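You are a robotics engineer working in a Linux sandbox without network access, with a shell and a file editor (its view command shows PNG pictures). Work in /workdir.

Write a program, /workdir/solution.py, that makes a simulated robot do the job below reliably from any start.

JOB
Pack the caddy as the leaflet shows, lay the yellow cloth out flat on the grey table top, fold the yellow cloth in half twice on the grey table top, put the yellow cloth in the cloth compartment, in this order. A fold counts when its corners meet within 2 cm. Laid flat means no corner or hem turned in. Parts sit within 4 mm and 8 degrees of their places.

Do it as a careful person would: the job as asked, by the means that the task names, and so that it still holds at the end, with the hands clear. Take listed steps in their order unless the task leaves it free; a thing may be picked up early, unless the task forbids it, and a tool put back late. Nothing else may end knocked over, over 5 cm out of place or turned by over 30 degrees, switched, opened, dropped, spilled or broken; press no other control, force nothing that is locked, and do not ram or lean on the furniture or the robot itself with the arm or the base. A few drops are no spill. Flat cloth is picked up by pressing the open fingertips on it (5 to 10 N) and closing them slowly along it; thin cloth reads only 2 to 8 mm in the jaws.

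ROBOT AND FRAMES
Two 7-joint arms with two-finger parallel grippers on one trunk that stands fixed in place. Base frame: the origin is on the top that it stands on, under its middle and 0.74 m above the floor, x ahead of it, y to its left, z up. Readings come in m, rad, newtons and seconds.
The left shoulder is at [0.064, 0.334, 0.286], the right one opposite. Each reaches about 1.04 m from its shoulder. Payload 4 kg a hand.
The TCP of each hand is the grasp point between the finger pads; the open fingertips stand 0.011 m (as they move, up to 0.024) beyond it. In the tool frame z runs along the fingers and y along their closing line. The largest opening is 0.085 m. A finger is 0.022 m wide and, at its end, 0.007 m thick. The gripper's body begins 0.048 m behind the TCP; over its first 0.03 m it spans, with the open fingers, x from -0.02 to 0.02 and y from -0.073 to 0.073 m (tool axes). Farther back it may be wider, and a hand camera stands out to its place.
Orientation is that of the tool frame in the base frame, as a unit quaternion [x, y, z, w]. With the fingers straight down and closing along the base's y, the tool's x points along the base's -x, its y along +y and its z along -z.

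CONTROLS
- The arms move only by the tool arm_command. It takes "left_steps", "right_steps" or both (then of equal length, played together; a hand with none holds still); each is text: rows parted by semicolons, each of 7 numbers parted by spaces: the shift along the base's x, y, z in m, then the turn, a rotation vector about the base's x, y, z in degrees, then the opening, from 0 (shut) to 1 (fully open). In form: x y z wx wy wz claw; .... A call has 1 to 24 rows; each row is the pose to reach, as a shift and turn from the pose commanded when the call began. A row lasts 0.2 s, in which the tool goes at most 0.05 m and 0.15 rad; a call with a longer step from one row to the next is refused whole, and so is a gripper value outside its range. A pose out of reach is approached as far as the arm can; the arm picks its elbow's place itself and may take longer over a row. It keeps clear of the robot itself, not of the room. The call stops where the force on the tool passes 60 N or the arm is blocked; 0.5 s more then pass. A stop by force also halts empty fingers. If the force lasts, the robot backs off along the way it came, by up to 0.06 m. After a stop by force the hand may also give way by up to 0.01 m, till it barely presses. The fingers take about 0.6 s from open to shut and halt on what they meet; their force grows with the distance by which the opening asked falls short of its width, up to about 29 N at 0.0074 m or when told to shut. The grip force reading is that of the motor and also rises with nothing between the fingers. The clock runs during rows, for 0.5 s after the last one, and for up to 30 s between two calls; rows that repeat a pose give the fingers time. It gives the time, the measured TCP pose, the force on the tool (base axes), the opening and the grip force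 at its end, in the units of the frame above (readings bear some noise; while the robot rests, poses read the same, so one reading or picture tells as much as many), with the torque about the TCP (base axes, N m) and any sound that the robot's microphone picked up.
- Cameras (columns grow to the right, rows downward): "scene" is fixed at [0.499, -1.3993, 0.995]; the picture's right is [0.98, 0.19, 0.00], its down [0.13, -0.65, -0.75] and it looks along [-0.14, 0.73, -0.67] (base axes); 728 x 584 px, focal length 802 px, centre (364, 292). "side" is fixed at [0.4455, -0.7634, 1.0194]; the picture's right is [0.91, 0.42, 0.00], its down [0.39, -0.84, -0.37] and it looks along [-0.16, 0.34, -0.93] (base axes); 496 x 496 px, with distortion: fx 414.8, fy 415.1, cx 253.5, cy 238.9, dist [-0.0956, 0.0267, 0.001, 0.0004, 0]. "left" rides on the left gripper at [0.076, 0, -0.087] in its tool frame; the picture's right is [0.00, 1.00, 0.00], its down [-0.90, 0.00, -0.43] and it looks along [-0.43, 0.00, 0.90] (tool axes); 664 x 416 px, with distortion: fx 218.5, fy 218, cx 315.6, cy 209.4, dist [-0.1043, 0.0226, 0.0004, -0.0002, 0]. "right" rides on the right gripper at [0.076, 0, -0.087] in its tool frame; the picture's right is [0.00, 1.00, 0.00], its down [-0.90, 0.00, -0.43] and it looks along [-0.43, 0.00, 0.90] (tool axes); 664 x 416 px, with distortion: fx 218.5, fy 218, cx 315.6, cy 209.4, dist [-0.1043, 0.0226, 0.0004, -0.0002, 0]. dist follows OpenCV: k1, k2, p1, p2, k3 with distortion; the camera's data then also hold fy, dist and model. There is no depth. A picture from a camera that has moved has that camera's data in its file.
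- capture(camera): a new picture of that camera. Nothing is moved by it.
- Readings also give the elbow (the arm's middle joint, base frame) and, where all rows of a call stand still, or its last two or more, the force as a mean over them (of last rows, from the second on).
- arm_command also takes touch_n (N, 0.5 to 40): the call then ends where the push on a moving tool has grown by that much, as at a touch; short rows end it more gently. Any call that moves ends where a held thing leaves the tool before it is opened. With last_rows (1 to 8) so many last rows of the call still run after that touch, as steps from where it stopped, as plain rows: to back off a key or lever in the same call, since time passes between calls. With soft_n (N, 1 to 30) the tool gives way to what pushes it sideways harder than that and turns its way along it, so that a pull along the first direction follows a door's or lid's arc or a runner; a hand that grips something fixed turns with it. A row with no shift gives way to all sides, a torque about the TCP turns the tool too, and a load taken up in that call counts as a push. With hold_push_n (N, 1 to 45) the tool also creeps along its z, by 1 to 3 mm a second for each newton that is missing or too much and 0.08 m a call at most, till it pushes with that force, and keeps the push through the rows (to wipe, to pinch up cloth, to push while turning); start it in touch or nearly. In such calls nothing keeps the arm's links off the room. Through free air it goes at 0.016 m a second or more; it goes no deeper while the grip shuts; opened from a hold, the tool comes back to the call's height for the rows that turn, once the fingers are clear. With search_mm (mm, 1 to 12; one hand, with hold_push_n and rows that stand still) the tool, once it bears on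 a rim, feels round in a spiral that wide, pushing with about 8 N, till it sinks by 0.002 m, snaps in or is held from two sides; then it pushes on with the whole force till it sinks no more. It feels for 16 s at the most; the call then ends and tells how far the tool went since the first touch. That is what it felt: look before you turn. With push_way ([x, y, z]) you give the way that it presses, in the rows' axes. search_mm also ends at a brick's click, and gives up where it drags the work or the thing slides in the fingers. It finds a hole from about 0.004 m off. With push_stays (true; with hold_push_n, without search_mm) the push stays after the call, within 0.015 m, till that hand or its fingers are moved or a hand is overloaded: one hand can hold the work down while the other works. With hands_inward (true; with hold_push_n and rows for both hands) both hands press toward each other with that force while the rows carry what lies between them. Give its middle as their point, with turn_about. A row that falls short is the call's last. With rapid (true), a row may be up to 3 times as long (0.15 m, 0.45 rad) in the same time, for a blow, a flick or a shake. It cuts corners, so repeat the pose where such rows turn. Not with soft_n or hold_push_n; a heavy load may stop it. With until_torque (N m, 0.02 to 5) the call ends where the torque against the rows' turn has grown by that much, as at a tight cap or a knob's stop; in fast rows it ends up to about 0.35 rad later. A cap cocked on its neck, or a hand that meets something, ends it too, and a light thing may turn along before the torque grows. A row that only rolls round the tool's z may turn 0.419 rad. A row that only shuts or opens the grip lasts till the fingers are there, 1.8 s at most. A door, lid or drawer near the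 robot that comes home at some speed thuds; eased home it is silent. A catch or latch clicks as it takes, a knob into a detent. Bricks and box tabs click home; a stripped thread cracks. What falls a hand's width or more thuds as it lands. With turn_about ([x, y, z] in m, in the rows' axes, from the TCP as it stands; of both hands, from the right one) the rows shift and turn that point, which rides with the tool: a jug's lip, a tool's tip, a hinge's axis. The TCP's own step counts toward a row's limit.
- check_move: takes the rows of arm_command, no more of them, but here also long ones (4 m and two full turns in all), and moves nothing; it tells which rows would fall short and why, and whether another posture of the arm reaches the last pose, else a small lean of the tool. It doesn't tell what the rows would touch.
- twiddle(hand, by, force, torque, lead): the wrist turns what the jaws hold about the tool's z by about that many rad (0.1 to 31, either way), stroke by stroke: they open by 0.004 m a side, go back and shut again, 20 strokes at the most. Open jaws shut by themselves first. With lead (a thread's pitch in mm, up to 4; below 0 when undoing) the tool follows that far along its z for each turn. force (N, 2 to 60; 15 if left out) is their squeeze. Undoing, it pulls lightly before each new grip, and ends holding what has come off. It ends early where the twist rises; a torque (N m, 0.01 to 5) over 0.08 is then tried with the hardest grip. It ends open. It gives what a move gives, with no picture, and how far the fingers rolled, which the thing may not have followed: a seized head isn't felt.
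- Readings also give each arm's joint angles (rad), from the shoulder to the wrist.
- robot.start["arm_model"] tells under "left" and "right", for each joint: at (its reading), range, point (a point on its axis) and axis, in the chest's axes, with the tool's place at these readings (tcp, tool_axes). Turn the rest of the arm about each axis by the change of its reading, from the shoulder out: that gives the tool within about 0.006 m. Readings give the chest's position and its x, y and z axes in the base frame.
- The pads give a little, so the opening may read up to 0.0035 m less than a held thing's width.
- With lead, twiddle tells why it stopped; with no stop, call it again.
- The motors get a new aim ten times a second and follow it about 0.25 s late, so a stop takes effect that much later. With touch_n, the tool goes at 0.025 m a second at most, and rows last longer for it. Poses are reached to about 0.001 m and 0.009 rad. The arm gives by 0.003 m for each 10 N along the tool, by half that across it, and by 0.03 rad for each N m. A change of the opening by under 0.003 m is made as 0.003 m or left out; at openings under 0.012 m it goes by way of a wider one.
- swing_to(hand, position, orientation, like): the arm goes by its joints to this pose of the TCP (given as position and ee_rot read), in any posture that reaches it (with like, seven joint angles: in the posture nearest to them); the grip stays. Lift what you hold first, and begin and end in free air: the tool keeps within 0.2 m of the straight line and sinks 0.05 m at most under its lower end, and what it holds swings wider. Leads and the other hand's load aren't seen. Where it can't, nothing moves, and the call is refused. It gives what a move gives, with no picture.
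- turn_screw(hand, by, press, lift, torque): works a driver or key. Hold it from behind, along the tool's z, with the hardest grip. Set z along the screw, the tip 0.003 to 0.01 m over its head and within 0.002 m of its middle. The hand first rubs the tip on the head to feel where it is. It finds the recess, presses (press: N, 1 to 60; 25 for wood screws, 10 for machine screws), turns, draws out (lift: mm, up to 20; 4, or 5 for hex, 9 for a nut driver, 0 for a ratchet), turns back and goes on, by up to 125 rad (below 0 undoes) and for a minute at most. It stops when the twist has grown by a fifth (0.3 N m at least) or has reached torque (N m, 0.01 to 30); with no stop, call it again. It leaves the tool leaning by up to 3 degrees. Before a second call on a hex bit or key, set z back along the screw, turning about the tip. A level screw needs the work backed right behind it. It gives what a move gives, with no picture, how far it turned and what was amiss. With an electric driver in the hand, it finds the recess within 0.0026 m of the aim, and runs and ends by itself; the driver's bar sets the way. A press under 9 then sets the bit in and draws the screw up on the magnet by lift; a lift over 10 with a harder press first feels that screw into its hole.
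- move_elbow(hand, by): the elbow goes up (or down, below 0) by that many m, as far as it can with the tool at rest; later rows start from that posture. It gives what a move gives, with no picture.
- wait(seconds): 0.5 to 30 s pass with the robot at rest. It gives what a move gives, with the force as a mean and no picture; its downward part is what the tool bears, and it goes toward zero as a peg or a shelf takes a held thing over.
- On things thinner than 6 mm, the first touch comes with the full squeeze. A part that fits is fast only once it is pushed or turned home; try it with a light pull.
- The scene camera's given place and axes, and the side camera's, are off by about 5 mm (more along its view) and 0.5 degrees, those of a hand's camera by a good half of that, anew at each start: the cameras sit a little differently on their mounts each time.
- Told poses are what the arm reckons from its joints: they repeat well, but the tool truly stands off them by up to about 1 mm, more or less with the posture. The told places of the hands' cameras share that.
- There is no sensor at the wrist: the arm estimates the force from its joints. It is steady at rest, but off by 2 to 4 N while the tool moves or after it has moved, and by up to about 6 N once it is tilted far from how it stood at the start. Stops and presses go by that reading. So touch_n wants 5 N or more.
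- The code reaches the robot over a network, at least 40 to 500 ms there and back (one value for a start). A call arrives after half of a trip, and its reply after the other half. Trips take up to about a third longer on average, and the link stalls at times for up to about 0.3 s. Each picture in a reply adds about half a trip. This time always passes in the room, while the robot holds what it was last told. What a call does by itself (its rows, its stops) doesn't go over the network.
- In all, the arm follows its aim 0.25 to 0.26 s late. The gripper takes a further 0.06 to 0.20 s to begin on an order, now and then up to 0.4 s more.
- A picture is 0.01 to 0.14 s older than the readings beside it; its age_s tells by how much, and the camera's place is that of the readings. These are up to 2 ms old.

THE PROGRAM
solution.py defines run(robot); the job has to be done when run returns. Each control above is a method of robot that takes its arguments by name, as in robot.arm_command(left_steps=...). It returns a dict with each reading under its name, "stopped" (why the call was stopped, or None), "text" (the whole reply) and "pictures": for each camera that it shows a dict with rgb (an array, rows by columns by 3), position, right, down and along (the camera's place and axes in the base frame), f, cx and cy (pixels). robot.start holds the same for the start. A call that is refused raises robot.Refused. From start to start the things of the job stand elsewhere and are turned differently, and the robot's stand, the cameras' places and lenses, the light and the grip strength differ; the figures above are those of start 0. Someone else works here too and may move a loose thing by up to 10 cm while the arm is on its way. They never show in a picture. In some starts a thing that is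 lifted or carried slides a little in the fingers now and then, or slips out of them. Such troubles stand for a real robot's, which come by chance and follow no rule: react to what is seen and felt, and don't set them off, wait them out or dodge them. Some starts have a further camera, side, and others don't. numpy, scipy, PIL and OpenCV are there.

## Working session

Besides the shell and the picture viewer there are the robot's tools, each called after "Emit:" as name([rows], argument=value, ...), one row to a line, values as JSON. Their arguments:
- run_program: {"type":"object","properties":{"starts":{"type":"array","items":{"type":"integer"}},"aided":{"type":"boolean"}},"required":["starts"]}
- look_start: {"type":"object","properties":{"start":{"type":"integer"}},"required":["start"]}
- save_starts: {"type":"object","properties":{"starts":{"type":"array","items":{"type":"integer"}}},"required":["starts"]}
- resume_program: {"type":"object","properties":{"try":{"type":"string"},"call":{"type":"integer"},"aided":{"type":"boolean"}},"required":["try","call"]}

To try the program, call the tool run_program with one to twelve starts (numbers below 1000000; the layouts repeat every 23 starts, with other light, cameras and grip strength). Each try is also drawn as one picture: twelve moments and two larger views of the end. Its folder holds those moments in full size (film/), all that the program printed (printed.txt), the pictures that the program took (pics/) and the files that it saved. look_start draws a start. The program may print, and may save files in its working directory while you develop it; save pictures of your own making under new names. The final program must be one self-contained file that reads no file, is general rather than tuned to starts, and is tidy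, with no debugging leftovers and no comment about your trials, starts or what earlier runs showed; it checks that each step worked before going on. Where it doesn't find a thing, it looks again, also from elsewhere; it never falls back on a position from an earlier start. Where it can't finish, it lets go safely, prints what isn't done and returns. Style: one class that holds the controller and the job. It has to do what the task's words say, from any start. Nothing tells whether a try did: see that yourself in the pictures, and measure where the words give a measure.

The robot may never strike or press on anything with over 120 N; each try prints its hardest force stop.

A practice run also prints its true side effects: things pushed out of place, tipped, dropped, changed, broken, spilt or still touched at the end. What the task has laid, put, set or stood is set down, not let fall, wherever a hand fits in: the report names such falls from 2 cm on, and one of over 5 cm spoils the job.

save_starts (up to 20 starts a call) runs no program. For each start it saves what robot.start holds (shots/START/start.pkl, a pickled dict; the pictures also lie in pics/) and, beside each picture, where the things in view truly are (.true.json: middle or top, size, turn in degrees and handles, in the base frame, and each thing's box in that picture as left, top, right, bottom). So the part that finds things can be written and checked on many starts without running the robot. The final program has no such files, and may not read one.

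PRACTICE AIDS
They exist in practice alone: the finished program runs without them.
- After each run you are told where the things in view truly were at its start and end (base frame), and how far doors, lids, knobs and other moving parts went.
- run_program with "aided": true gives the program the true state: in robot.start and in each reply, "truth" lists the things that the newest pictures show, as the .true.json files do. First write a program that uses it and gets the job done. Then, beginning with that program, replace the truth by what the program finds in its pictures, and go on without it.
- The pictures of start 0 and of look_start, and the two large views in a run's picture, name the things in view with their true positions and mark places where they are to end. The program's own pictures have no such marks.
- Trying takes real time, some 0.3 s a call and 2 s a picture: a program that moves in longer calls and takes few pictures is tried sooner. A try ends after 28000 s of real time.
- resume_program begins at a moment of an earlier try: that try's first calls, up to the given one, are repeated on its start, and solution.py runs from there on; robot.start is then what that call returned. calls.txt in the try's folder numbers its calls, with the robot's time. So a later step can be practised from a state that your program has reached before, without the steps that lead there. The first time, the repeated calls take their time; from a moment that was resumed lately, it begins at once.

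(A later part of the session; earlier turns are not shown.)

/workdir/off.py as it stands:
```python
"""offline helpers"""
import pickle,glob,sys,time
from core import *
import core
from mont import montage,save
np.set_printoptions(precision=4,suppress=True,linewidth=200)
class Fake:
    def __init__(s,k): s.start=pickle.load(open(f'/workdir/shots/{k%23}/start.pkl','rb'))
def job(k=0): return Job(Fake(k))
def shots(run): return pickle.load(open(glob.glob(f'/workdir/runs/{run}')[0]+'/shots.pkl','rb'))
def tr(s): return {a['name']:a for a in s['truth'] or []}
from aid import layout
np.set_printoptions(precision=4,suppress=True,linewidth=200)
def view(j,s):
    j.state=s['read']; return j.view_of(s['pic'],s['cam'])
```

Emit:
run_program(starts=[13,14,15,16,17,18,19,20,21,22], aided=true)

```text
start 13: the program ran to its end; ended at 392 s after 173 calls; force stops 0; side effects: none; picture: runs/037_start13/film.png
truly, at the start (base frame, m): optics caddy middle [0.505, -0.438, 0.014], turned -50.0 degrees; air blower middle [0.58, -0.691, 0.049], turned 110.0 degrees; lens cleaner bottle middle [0.262, -0.354, 0.044], turned 55.0 degrees; swab tube middle [0.517, -0.723, 0.04], turned -164.0 degrees; lens brush middle [0.392, -0.668, 0.037], turned -77.0 degrees; magnifying loupe middle [0.156, -0.416, 0.022], turned -71.0 degrees; blue cover glass pot middle [0.325, -0.488, 0.018], turned 129.0 degrees; orange cover glass pot middle [0.405, -0.595, 0.018], turned -96.0 degrees; yellow cloth middle [0.14, -0.243, 0.016], its own corners [[0.083, -0.2, 0.001], [0.145, -0.255, 0.002], [0.269, -0.294, 0.001], [0.124, -0.297, 0.001]], 21% lying open; grey table top top [0.354, -0.212, 0.0], turned -45.0 degrees; cloth compartment top [0.466, -0.391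, 0.006], turned -50.0 degrees; leaflet middle [0.653, -0.217, 0.133], turned -47.0 degrees
truly, at the end (base frame, m): optics caddy middle [0.505, -0.438, 0.014], turned -50.0 degrees; air blower middle [0.58, -0.691, 0.049], turned 110.0 degrees; lens cleaner bottle middle [0.257, -0.361, 0.044], turned 53.0 degrees; swab tube middle [0.517, -0.723, 0.04], turned -164.0 degrees; lens brush middle [0.392, -0.668, 0.037], turned -77.0 degrees; magnifying loupe middle [0.156, -0.416, 0.022], turned -71.0 degrees; blue cover glass pot middle [0.325, -0.488, 0.018], turned 129.0 degrees; orange cover glass pot middle [0.405, -0.595, 0.018], turned -96.0 degrees; yellow cloth middle [0.202, -0.015, 0.006], its own corners [[0.073, 0.137, 0.004], [0.081, -0.141, 0.001], [0.246, -0.118, 0.011], [0.325, 0.064, 0.038]], 83% lying open; grey table top top [0.354, -0.212, 0.0], turned -45.0 degrees; cloth compartment top [0.466, -0.391, 0.006], turned -50.0 degrees
S0 a0.21 #0[32] s11 f0 d2 shake | S1 a0.49 #0[02] s35 f0 d6 shake | S2 a0.46 #0[10] s21 f165 d6 | S3 a0.74 #0[10] s22 f180 d0 shake | S4 a0.73 #0[12] s20 f180 d0 | S5 a0.92 #0[01] s20 f180 d6 shake | S6 a0.85 #0[01] s19 f180 d6 shake | S7 a0.82 #0[01] s19 f180 d0 shake | S8 a0.82

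start 14: the program ran to its end; ended at 415 s after 178 calls; force stops 0; side effects: none; picture: runs/037_start14/film.png
truly, at the start (base frame, m): optics caddy middle [0.485, -0.4, 0.014], turned -44.0 degrees; air blower middle [0.571, -0.626, 0.049], turned -153.0 degrees; lens cleaner bottle middle [0.343, -0.595, 0.044], turned -175.0 degrees; swab tube middle [0.519, -0.694, 0.04], turned 105.0 degrees; lens brush middle [0.416, -0.567, 0.037], turned -106.0 degrees; magnifying loupe middle [0.265, -0.398, 0.022], turned 43.0 degrees; blue cover glass pot middle [0.552, -0.766, 0.018], turned 135.0 degrees; orange cover glass pot middle [0.322, -0.508, 0.018], turned -165.0 degrees; yellow cloth middle [0.192, -0.175, 0.017], its own corners [[0.122, -0.129, 0.001], [0.193, -0.181, 0.001], [0.316, -0.208, 0.001], [0.193, -0.228, 0.001]], 21% lying open; grey table top top [0.354, -0.212, 0.0], turned -45.0 degrees; cloth compartment top [0.44, -0.357, 0.006], turned -44.0 degrees; leaflet middle [0.558, -0.142, 0.133], turned -40.0 degrees
truly, at the end (base frame, m): optics caddy middle [0.485, -0.4, 0.014], turned -44.0 degrees; air blower middle [0.571, -0.626, 0.049], turned -153.0 degrees; lens cleaner bottle middle [0.343, -0.595, 0.044], turned -175.0 degrees; swab tube middle [0.519, -0.694, 0.04], turned 105.0 degrees; lens brush middle [0.416, -0.567, 0.037], turned -106.0 degrees; magnifying loupe middle [0.265, -0.398, 0.022], turned 43.0 degrees; blue cover glass pot middle [0.552, -0.766, 0.018], turned 135.0 degrees; orange cover glass pot middle [0.322, -0.508, 0.018], turned -165.0 degrees; yellow cloth middle [0.185, -0.022, 0.002], its own corners [[0.316, -0.17, 0.005], [0.042, -0.158, 0.001], [0.045, 0.119, 0.001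], [0.292, 0.088, 0.001]], 96% lying open; grey table top top [0.354, -0.212, 0.0], turned -45.0 degrees; cloth compartment top [0.44, -0.357, 0.006], turned -44.0 degrees
S0 a0.20 #0[2] s0 f90 d0 | S1 a0.29 #0[--] s26 f0 d4 shake | S2 a0.53 #0[12] s20 f180 d4 | S3 a0.91 #0[21] s20 f180 d4 | S4 a0.90 #0[01] s20 f180 d4 | S5 a0.96 #0[21] s20 f-15 d4 | S6 a0.97 #0[10] s20 f-15 d4 | S7 a0.92 #0[21] s20 f180 d4 | S8 a0.96

start 15: the program ran to its end; ended at 443 s after 190 calls; force stops 0; side effects: none; picture: runs/037_start15/film.png
truly, at the start (base frame, m): optics caddy middle [0.517, -0.444, 0.014], turned -45.0 degrees; air blower middle [0.416, -0.566, 0.049], turned 168.0 degrees; lens cleaner bottle middle [0.306, -0.334, 0.044], turned 116.0 degrees; swab tube middle [0.61, -0.705, 0.04], turned -43.0 degrees; lens brush middle [0.169, -0.359, 0.037], turned -110.0 degrees; magnifying loupe middle [0.304, -0.582, 0.022], turned -10.0 degrees; blue cover glass pot middle [0.326, -0.469, 0.018], turned 83.0 degrees; orange cover glass pot middle [0.466, -0.688, 0.018], turned 113.0 degrees; yellow cloth middle [0.19, -0.188, 0.021], its own corners [[0.112, -0.167, 0.001], [0.188, -0.192, 0.001], [0.319, -0.215, 0.001], [0.167, -0.176, 0.052]], 18% lying open; grey table top top [0.354, -0.212, 0.0], turned -45.0 degrees; cloth compartment top [0.474, -0.4, 0.006], turned -45.0 degrees; leaflet middle [0.59, -0.16, 0.133], turned -52.0 degrees
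truly, at the end (base frame, m): optics caddy middle [0.517, -0.444, 0.014], turned -45.0 degrees; air blower middle [0.416, -0.566, 0.049], turned 168.0 degrees; lens cleaner bottle middle [0.306, -0.334, 0.044], turned 116.0 degrees; swab tube middle [0.61, -0.705, 0.04], turned -43.0 degrees; lens brush middle [0.169, -0.359, 0.037], turned -110.0 degrees; magnifying loupe middle [0.304, -0.582, 0.022], turned -10.0 degrees; blue cover glass pot middle [0.326, -0.469, 0.018], turned 83.0 degrees; orange cover glass pot middle [0.466, -0.688, 0.018], turned 113.0 degrees; yellow cloth middle [0.184, -0.074, 0.01], its own corners [[0.257, 0.001, 0.007], [0.126, 0.077, 0.001], [0.247, -0.002, 0.002], [0.256, -0.191, 0.007]], 39% lying open; grey table top top [0.354, -0.212, 0.0], turned -45.0 degrees; cloth compartment top [0.474, -0.4, 0.006], turned -45.0 degrees
S0 a0.18 #0[2] s0 f-90 d0 shake flip | S1 a0.34 #1[-] s0 f-90 d0 shake flip | S2 a0.37 #1[2-] s33 f0 d6 | S3 a0.40 #0[32] s20 f180 d0 | S4 a0.84 #0[30] s20 f180 d6 FAIL| S5 a0.37 #0[--] s34 f0 d0 shake | S6 a0.52 #0[0] s0 f-90 d0 shake flip | S7 a0.37 #4[3] s0 f-90 d0 flip | S8 a0.40

start 16: the program ran to its end; ended at 366 s after 167 calls; force stops 0; side effects: none; picture: runs/037_start16/film.png
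truly, at the start (base frame, m): optics caddy middle [0.473, -0.422, 0.014], turned -40.0 degrees; air blower middle [0.556, -0.707, 0.049], turned -114.0 degrees; lens cleaner bottle middle [0.323, -0.546, 0.044], turned -150.0 degrees; swab tube middle [0.326, -0.626, 0.04], turned -104.0 degrees; lens brush middle [0.303, -0.306, 0.037], turned -50.0 degrees; magnifying loupe middle [0.297, -0.483, 0.022], turned -22.0 degrees; blue cover glass pot middle [0.187, -0.437, 0.018], turned 162.0 degrees; orange cover glass pot middle [0.424, -0.64, 0.018], turned 62.0 degrees; yellow cloth middle [0.126, -0.145, 0.02], its own corners [[0.044, -0.106, 0.001], [0.129, -0.143, 0.001], [0.257, -0.172, 0.001], [0.095, -0.225, 0.001]], 23% lying open; grey table top top [0.354, -0.212, 0.0], turned -45.0 degrees; cloth compartment top [0.425, -0.382, 0.006], turned -40.0 degrees; leaflet middle [0.638, -0.209, 0.133], turned -44.0 degrees
truly, at the end (base frame, m): optics caddy middle [0.473, -0.422, 0.014], turned -40.0 degrees; air blower middle [0.556, -0.707, 0.049], turned -114.0 degrees; lens cleaner bottle middle [0.323, -0.546, 0.044], turned -150.0 degrees; swab tube middle [0.326, -0.626, 0.04], turned -104.0 degrees; lens brush middle [0.303, -0.306, 0.037], turned -50.0 degrees; magnifying loupe middle [0.297, -0.483, 0.022], turned -22.0 degrees; blue cover glass pot middle [0.187, -0.437, 0.018], turned 162.0 degrees; orange cover glass pot middle [0.424, -0.64, 0.018], turned 62.0 degrees; yellow cloth middle [0.204, -0.013, 0.002], its own corners [[0.337, 0.129, 0.003], [0.332, -0.13, 0.001], [0.066, -0.159, 0.001], [0.064, 0.12, 0.001]], 96% lying open; grey table top top [0.354, -0.212, 0.0], turned -45.0 degrees; cloth compartment top [0.425, -0.382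, 0.006], turned -40.0 degrees
S0 a0.24 #3[3] s0 f-90 d0 shake | S1 a0.41 #0[3-] s24 f180 d6 shake | S2 a0.80 #0[3-] s22 f180 d0 shake | S3 a0.74 #0[23] s20 f180 d6 shake | S4 a0.88 #0[12] s0 f180 d6 FAIL| S5 a0.85 #0[23] s19 f180 d0 | S6 a0.90 #0[01] s20 f-15 d6 | S7 a0.88 #0[32] s20 f180 d6 | S8 a0.95

start 17: the program ran to its end; ended at 368 s after 179 calls; force stops 0; side effects: none; picture: runs/037_start17/film.png
truly, at the start (base frame, m): optics caddy middle [0.545, -0.496, 0.014], turned 137.0 degrees; air blower middle [0.521, -0.694, 0.049], turned 102.0 degrees; lens cleaner bottle middle [0.247, -0.345, 0.044], turned -49.0 degrees; swab tube middle [0.13, -0.422, 0.04], turned 17.0 degrees; lens brush middle [0.308, -0.537, 0.037], turned 128.0 degrees; magnifying loupe middle [0.375, -0.282, 0.022], turned 116.0 degrees; blue cover glass pot middle [0.258, -0.431, 0.018], turned -108.0 degrees; orange cover glass pot middle [0.432, -0.642, 0.018], turned -20.0 degrees; yellow cloth middle [0.131, -0.12, 0.021], its own corners [[0.035, -0.149, 0.001], [0.096, -0.113, 0.001], [0.261, -0.09, 0.001], [0.154, -0.15, 0.018]], 19% lying open; grey table top top [0.318, -0.177, 0.0], turned -45.0 degrees; cloth compartment top [0.59, -0.538, 0.006], turned 137.0 degrees; leaflet middle [0.585, -0.176, 0.133], turned -55.0 degrees
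truly, at the end (base frame, m): optics caddy middle [0.545, -0.496, 0.014], turned 137.0 degrees; air blower middle [0.521, -0.694, 0.049], turned 102.0 degrees; lens cleaner bottle middle [0.247, -0.345, 0.044], turned -49.0 degrees; swab tube middle [0.13, -0.422, 0.04], turned 17.0 degrees; lens brush middle [0.308, -0.537, 0.037], turned 128.0 degrees; magnifying loupe middle [0.375, -0.282, 0.022], turned 116.0 degrees; blue cover glass pot middle [0.258, -0.431, 0.018], turned -108.0 degrees; orange cover glass pot middle [0.432, -0.642, 0.018], turned -20.0 degrees; yellow cloth middle [0.266, -0.014, 0.004], its own corners [[0.127, -0.138, 0.002], [0.151, 0.141, 0.007], [0.427, 0.093, 0.001], [0.344, -0.169, 0.001]], 89% lying open; grey table top top [0.318, -0.177, 0.0], turned -45.0 degrees; cloth compartment top [0.59, -0.538, 0.006], turned 137.0 degrees
S0 a0.19 #0[02] s20 f0 d4 shake | S1 a0.33 #0[2] s0 f90 d0 flip | S2 a0.30 #0[-2] s32 f0 d6 | S3 a0.49 #0[0-] s32 f0 d6 shake | S4 a0.39 #0[01] s20 f180 d0 | S5 a0.85 #0[32] s20 f-15 d6 | S6 a0.90 #0[23] s20 f0 d6 shake | S7 a0.91 #0[23] s20 f-15 d6 shake | S8 a0.89

start 18: the program ran to its end; ended at 399 s after 172 calls; force stops 0; side effects: none; picture: runs/037_start18/film.png
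truly, at the start (base frame, m): optics caddy middle [0.475, -0.41, 0.014], turned -45.0 degrees; air blower middle [0.241, -0.459, 0.049], turned 56.0 degrees; lens cleaner bottle middle [0.324, -0.511, 0.044], turned -21.0 degrees; swab tube middle [0.64, -0.636, 0.04], turned 81.0 degrees; lens brush middle [0.479, -0.721, 0.037], turned 159.0 degrees; magnifying loupe middle [0.313, -0.595, 0.022], turned -94.0 degrees; blue cover glass pot middle [0.413, -0.57, 0.018], turned 85.0 degrees; orange cover glass pot middle [0.544, -0.747, 0.018], turned 138.0 degrees; yellow cloth middle [0.185, -0.227, 0.017], its own corners [[0.1, -0.208, 0.001], [0.162, -0.25, 0.001], [0.322, -0.246, 0.001], [0.185, -0.284, 0.001]], 21% lying open; grey table top top [0.354, -0.212, 0.0], turned -45.0 degrees; cloth compartment top [0.431, -0.366, 0.006], turned -45.0 degrees; leaflet middle [0.593, -0.142, 0.133], turned -49.0 degrees
truly, at the end (base frame, m): optics caddy middle [0.475, -0.41, 0.014], turned -45.0 degrees; air blower middle [0.241, -0.459, 0.049], turned 56.0 degrees; lens cleaner bottle middle [0.324, -0.511, 0.044], turned -21.0 degrees; swab tube middle [0.64, -0.636, 0.04], turned 81.0 degrees; lens brush middle [0.479, -0.721, 0.037], turned 159.0 degrees; magnifying loupe middle [0.313, -0.595, 0.022], turned -94.0 degrees; blue cover glass pot middle [0.413, -0.57, 0.018], turned 85.0 degrees; orange cover glass pot middle [0.544, -0.747, 0.018], turned 138.0 degrees; yellow cloth middle [0.244, -0.065, 0.004], its own corners [[0.164, -0.198, 0.001], [0.098, 0.064, 0.001], [0.384, 0.077, 0.001], [0.386, -0.2, 0.001]], 89% lying open; grey table top top [0.354, -0.212, 0.0], turned -45.0 degrees; cloth compartment top [0.431, -0.366, 0.006], turned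 -45.0 degrees
S0 a0.21 #1[2] s0 f90 d0 shake | S1 a0.33 #1[02] s28 f-15 d6 | S2 a0.59 #1[01] s19 f180 d0 shake | S3 a0.72 #0[12] s20 f0 d0 | S4 a0.95 #0[30] s20 f180 d6 shake | S5 a0.95 #0[01] s20 f180 d6 shake | S6 a0.96 #0[32] s20 f0 d6 shake | S7 a0.93 #0[23] s20 f0 d6 shake | S8 a0.89

start 19: the program ran to its end; ended at 382 s after 169 calls; force stops 0; side effects: none; picture: runs/037_start19/film.png
truly, at the start (base frame, m): optics caddy middle [0.508, -0.435, 0.014], turned 135.0 degrees; air blower middle [0.619, -0.712, 0.049], turned -50.0 degrees; lens cleaner bottle middle [0.326, -0.475, 0.044], turned 166.0 degrees; swab tube middle [0.395, -0.641, 0.04], turned -159.0 degrees; lens brush middle [0.51, -0.76, 0.037], turned -161.0 degrees; magnifying loupe middle [0.241, -0.362, 0.022], turned -89.0 degrees; blue cover glass pot middle [0.358, -0.543, 0.018], turned 175.0 degrees; orange cover glass pot middle [0.224, -0.466, 0.018], turned 56.0 degrees; yellow cloth middle [0.108, -0.178, 0.018], its own corners [[0.027, -0.143, 0.001], [0.1, -0.183, 0.001], [0.237, -0.195, 0.001], [0.096, -0.242, 0.001]], 22% lying open; grey table top top [0.354, -0.212, 0.0], turned -45.0 degrees; cloth compartment top [0.552, -0.478, 0.006], turned 135.0 degrees; leaflet middle [0.623, -0.173, 0.133], turned -40.0 degrees
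truly, at the end (base frame, m): optics caddy middle [0.508, -0.435, 0.014], turned 135.0 degrees; air blower middle [0.619, -0.712, 0.049], turned -50.0 degrees; lens cleaner bottle middle [0.326, -0.475, 0.044], turned 166.0 degrees; swab tube middle [0.395, -0.641, 0.04], turned -159.0 degrees; lens brush middle [0.51, -0.76, 0.037], turned -161.0 degrees; magnifying loupe middle [0.241, -0.362, 0.022], turned -89.0 degrees; blue cover glass pot middle [0.358, -0.543, 0.018], turned 175.0 degrees; orange cover glass pot middle [0.224, -0.466, 0.018], turned 56.0 degrees; yellow cloth middle [0.262, -0.009, 0.003], its own corners [[0.432, 0.092, 0.004], [0.163, 0.158, 0.003], [0.099, -0.091, 0.001], [0.358, -0.164, 0.001]], 89% lying open; grey table top top [0.354, -0.212, 0.0], turned -45.0 degrees; cloth compartment top [0.552, -0.478, 0.006], turned 135.0 degrees
S0 a0.22 #0[3] s0 f90 d0 shake flip | S1 a0.28 #0[--] s22 f180 d6 | S2 a0.50 #0[1-] s17 f0 d0 | S3 a0.83 #0[01] s20 f180 d0 shake | S4 a0.98 #0[23] s20 f0 d0 | S5 a0.92 #0[01] s20 f180 d6 | S6 a0.91 #0[23] s20 f-15 d6 shake | S7 a0.85 #0[30] s20 f-15 d6 | S8 a0.90

start 20: the program ran to its end; ended at 439 s after 183 calls; force stops 0; side effects: none; picture: runs/037_start20/film.png
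truly, at the start (base frame, m): optics caddy middle [0.524, -0.461, 0.014], turned -42.0 degrees; air blower middle [0.427, -0.61, 0.049], turned -36.0 degrees; lens cleaner bottle middle [0.203, -0.363, 0.044], turned 55.0 degrees; swab tube middle [0.489, -0.645, 0.04], turned -47.0 degrees; lens brush middle [0.382, -0.686, 0.037], turned -134.0 degrees; magnifying loupe middle [0.275, -0.532, 0.022], turned -59.0 degrees; blue cover glass pot middle [0.342, -0.326, 0.018], turned -162.0 degrees; orange cover glass pot middle [0.517, -0.712, 0.018], turned -148.0 degrees; yellow cloth middle [0.136, -0.133, 0.015], its own corners [[0.052, -0.116, 0.001], [0.128, -0.157, 0.001], [0.271, -0.132, 0.001], [0.133, -0.204, 0.001]], 24% lying open; grey table top top [0.354, -0.212, 0.0], turned -45.0 degrees; cloth compartment top [0.478, -0.419, 0.006], turned -42.0 degrees; leaflet middle [0.659, -0.206, 0.133], turned -45.0 degrees
truly, at the end (base frame, m): optics caddy middle [0.524, -0.461, 0.014], turned -42.0 degrees; air blower middle [0.427, -0.61, 0.049], turned -36.0 degrees; lens cleaner bottle middle [0.203, -0.363, 0.044], turned 55.0 degrees; swab tube middle [0.489, -0.645, 0.04], turned -47.0 degrees; lens brush middle [0.382, -0.686, 0.037], turned -134.0 degrees; magnifying loupe middle [0.275, -0.532, 0.022], turned -59.0 degrees; blue cover glass pot middle [0.342, -0.326, 0.018], turned -162.0 degrees; orange cover glass pot middle [0.517, -0.712, 0.018], turned -148.0 degrees; yellow cloth middle [0.207, 0.004, 0.002], its own corners [[0.348, 0.15, 0.001], [0.332, -0.108, 0.001], [0.065, -0.14, 0.001], [0.067, 0.144, 0.005]], 98% lying open; grey table top top [0.354, -0.212, 0.0], turned -45.0 degrees; cloth compartment top [0.478, -0.419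, 0.006], turned -42.0 degrees
S0 a0.24 #1[3] s0 f-90 d0 shake | S1 a0.29 #0[13] s34 f0 d6 | S2 a0.45 #0[10] s20 f180 d0 shake | S3 a0.50 #0[03] s20 f0 d6 | S4 a0.84 #0[0-] s18 f180 d6 | S5 a0.93 #0[03] s20 f180 d0 | S6 a0.95 #0[23] s20 f180 d0 | S7 a0.95 #0[23] s20 f180 d6 shake | S8 a0.99

start 21: the program ran to its end; ended at 355 s after 163 calls; force stops 0; side effects: none; picture: runs/037_start21/film.png
truly, at the start (base frame, m): optics caddy middle [0.461, -0.388, 0.014], turned -41.0 degrees; air blower middle [0.326, -0.512, 0.049], turned 56.0 degrees; lens cleaner bottle middle [0.365, -0.588, 0.044], turned -81.0 degrees; swab tube middle [0.429, -0.685, 0.04], turned -166.0 degrees; lens brush middle [0.544, -0.581, 0.037], turned 54.0 degrees; magnifying loupe middle [0.123, -0.389, 0.022], turned -26.0 degrees; blue cover glass pot middle [0.262, -0.472, 0.018], turned -24.0 degrees; orange cover glass pot middle [0.208, -0.372, 0.018], turned -21.0 degrees; yellow cloth middle [0.12, -0.198, 0.017], its own corners [[0.031, -0.179, 0.001], [0.105, -0.221, 0.001], [0.258, -0.199, 0.001], [0.097, -0.261, 0.003]], 22% lying open; grey table top top [0.354, -0.212, 0.0], turned -45.0 degrees; cloth compartment top [0.414, -0.348, 0.006], turned -41.0 degrees; leaflet middle [0.667, -0.247, 0.133], turned -43.0 degrees
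truly, at the end (base frame, m): optics caddy middle [0.461, -0.388, 0.014], turned -41.0 degrees; air blower middle [0.326, -0.512, 0.049], turned 56.0 degrees; lens cleaner bottle middle [0.365, -0.588, 0.044], turned -81.0 degrees; swab tube middle [0.429, -0.685, 0.04], turned -166.0 degrees; lens brush middle [0.544, -0.581, 0.037], turned 54.0 degrees; magnifying loupe middle [0.123, -0.389, 0.022], turned -26.0 degrees; blue cover glass pot middle [0.262, -0.472, 0.018], turned -24.0 degrees; orange cover glass pot middle [0.208, -0.372, 0.018], turned -21.0 degrees; yellow cloth middle [0.23, 0.002, 0.002], its own corners [[0.37, -0.132, 0.001], [0.368, 0.14, 0.001], [0.092, 0.144, 0.001], [0.091, -0.14, 0.001]], 96% lying open; grey table top top [0.354, -0.212, 0.0], turned -45.0 degrees; cloth compartment top [0.414, -0.348, 0.006], turned -41.0 degrees
S0 a0.22 #0[20] s0 f-15 d6 FAIL| S1 a0.22 #2[2] s0 f-90 d0 flip | S2 a0.32 #0[1] s0 f-90 d0 flip | S3 a0.33 #0[3-] s34 f0 d0 | S4 a0.63 #0[30] s20 f180 d6 | S5 a0.90 #0[12] s20 f-15 d6 shake | S6 a0.93 #0[30] s20 f180 d6 | S7 a0.89 #0[01] s20 f0 d0 shake | S8 a0.96

start 22: the program ran to its end; ended at 353 s after 168 calls; force stops 0; side effects: none; picture: runs/037_start22/film.png
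truly, at the start (base frame, m): optics caddy middle [0.485, -0.423, 0.014], turned -50.0 degrees; air blower middle [0.462, -0.747, 0.049], turned -54.0 degrees; lens cleaner bottle middle [0.213, -0.484, 0.044], turned -137.0 degrees; swab tube middle [0.421, -0.59, 0.04], turned 118.0 degrees; lens brush middle [0.419, -0.663, 0.037], turned 25.0 degrees; magnifying loupe middle [0.377, -0.549, 0.022], turned 76.0 degrees; blue cover glass pot middle [0.279, -0.55, 0.018], turned 154.0 degrees; orange cover glass pot middle [0.588, -0.658, 0.018], turned 29.0 degrees; yellow cloth middle [0.165, -0.224, 0.019], its own corners [[0.093, -0.184, 0.001], [0.147, -0.245, 0.001], [0.288, -0.268, 0.001], [0.171, -0.265, 0.01]], 19% lying open; grey table top top [0.354, -0.212, 0.0], turned -45.0 degrees; cloth compartment top [0.445, -0.375, 0.006], turned -50.0 degrees; leaflet middle [0.565, -0.102, 0.133], turned -45.0 degrees
truly, at the end (base frame, m): optics caddy middle [0.485, -0.423, 0.014], turned -50.0 degrees; air blower middle [0.462, -0.747, 0.049], turned -54.0 degrees; lens cleaner bottle middle [0.213, -0.484, 0.044], turned -137.0 degrees; swab tube middle [0.421, -0.59, 0.04], turned 118.0 degrees; lens brush middle [0.419, -0.663, 0.037], turned 25.0 degrees; magnifying loupe middle [0.377, -0.549, 0.022], turned 76.0 degrees; blue cover glass pot middle [0.279, -0.55, 0.018], turned 154.0 degrees; orange cover glass pot middle [0.588, -0.658, 0.018], turned 29.0 degrees; yellow cloth middle [0.237, -0.019, 0.005], its own corners [[0.397, 0.094, 0.001], [0.156, 0.105, 0.001], [0.098, -0.144, 0.001], [0.296, -0.163, 0.001]], 84% lying open; grey table top top [0.354, -0.212, 0.0], turned -45.0 degrees; cloth compartment top [0.445, -0.375, 0.006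], turned -50.0 degrees; leaflet middle [0.565, -0.102, 0.133], turned -45.0 degrees
S0 a0.19 #0[2-] s26 f0 d6 shake | S1 a0.32 #0[1-] s17 f-90 d0 shake | S2 a0.61 #0[01] s20 f180 d0 shake | S3 a0.94 #0[32] s20 f0 d6 | S4 a0.89 #0[12] s20 f165 d6 | S5 a0.93 #0[30] s20 f0 d6 | S6 a0.91 #1[1-] s19 f165 d6 | S7 a0.87 #0[-0] s20 f-15 d4 | S8 a0.84
```

```bash
cd /workdir && ls && wc -l src/*.py && cat sv.py
```

```text
__pycache__
aid.py
build.py
ca.py
core.py
crop.py
dev.py
dry.py
dryrun.py
fake.py
fk.py
lab.py
m1.py
mont.py
off.py
pick.py
pics
pk.py
queue.txt
runs
shots
show.py
solution.py
src
src_bak_034
src_bak_035
start0
sv.py
t1.py
t10.py
t11.py
t12.py
t13.py
t2.py
t3.py
t4.py
t5.py
t6.py
t7.py
t8.py
t9.py
top.py
v
   94 src/a_head.py
  126 src/b_geom.py
  275 src/c_control.py
  106 src/d_sight.py
  154 src/e_room.py
  319 src/f_pack.py
  188 src/f_parts.py
  206 src/g_cloth.py
  124 src/h_flat.py
    4 src/z_tail.py
 1596 total
"""sv.py cols size run[/start][:regex] : rectified top views of the shots that carry an outline, with true corners and grips"""
import sys,re,glob
from off import *
J=job(); ims=[];lab=[]; N=int(sys.argv[2]); cols=int(sys.argv[1])
for a in sys.argv[3:]:
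    r,pat=(a+':').split(':')[:2]; r=r.split('/')
    for rr in sorted(sum([glob.glob(f'runs/{r[0]}_start{k}') for k in (r[1].split(',') if len(r)>1 else ['*'])],[])):
        S=pickle.load(open(rr+'/shots.pkl','rb')); n0=len(ims)
        for i,s in enumerate(S):
            if 'outline' not in s or not re.search(pat,s['tag']+f'#{i}'): continue
            o=s['outline']; c=(o.min(0)+o.max(0))/2; R=max(.13,(o.max(0)-o.min(0)).max()/2+.02)
            J.mount[s['cam']]=s['mount']; v=view(J,s)
            sp=np.linspace(R,-R,N); G=np.dstack(np.meshgrid(sp,sp,indexing='ij'))+c
            im=J.sample(v,v['rgb'],level(G,0.003))
            P=lambda p:tuple(np.round((R-(np.array(p)[:2]-c)[::-1])/(2*R)*(N-1)).astype(int).tolist())
            cl={t['name']:t for t in s['truth'] or []}.get('yellow cloth')
            if cl:
                for k,p in enumerate(cl['own_corners']): cv2.circle(im,P(p),2,(255,0,0),-1); cv2.putText(im,str(k),P(p),0,.4,(255,0,0),1)
            for g in s.get('grips',[]):
                cv2.line(im,P(g.point-g.closing*g.opening/2),P(g.point+g.closing*g.opening/2),(0,0,255),1)
            ims.append(im); lab.append(f"{rr[5:8]}/{rr[14:]}:{i} {s['tag']}")
        if len(sys.argv)==4 and not pat:
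            while len(ims)%cols: ims.append(np.zeros((N,N,3),np.uint8)); lab.append('')
save('v/a.png',montage(ims,cols,lab))
```

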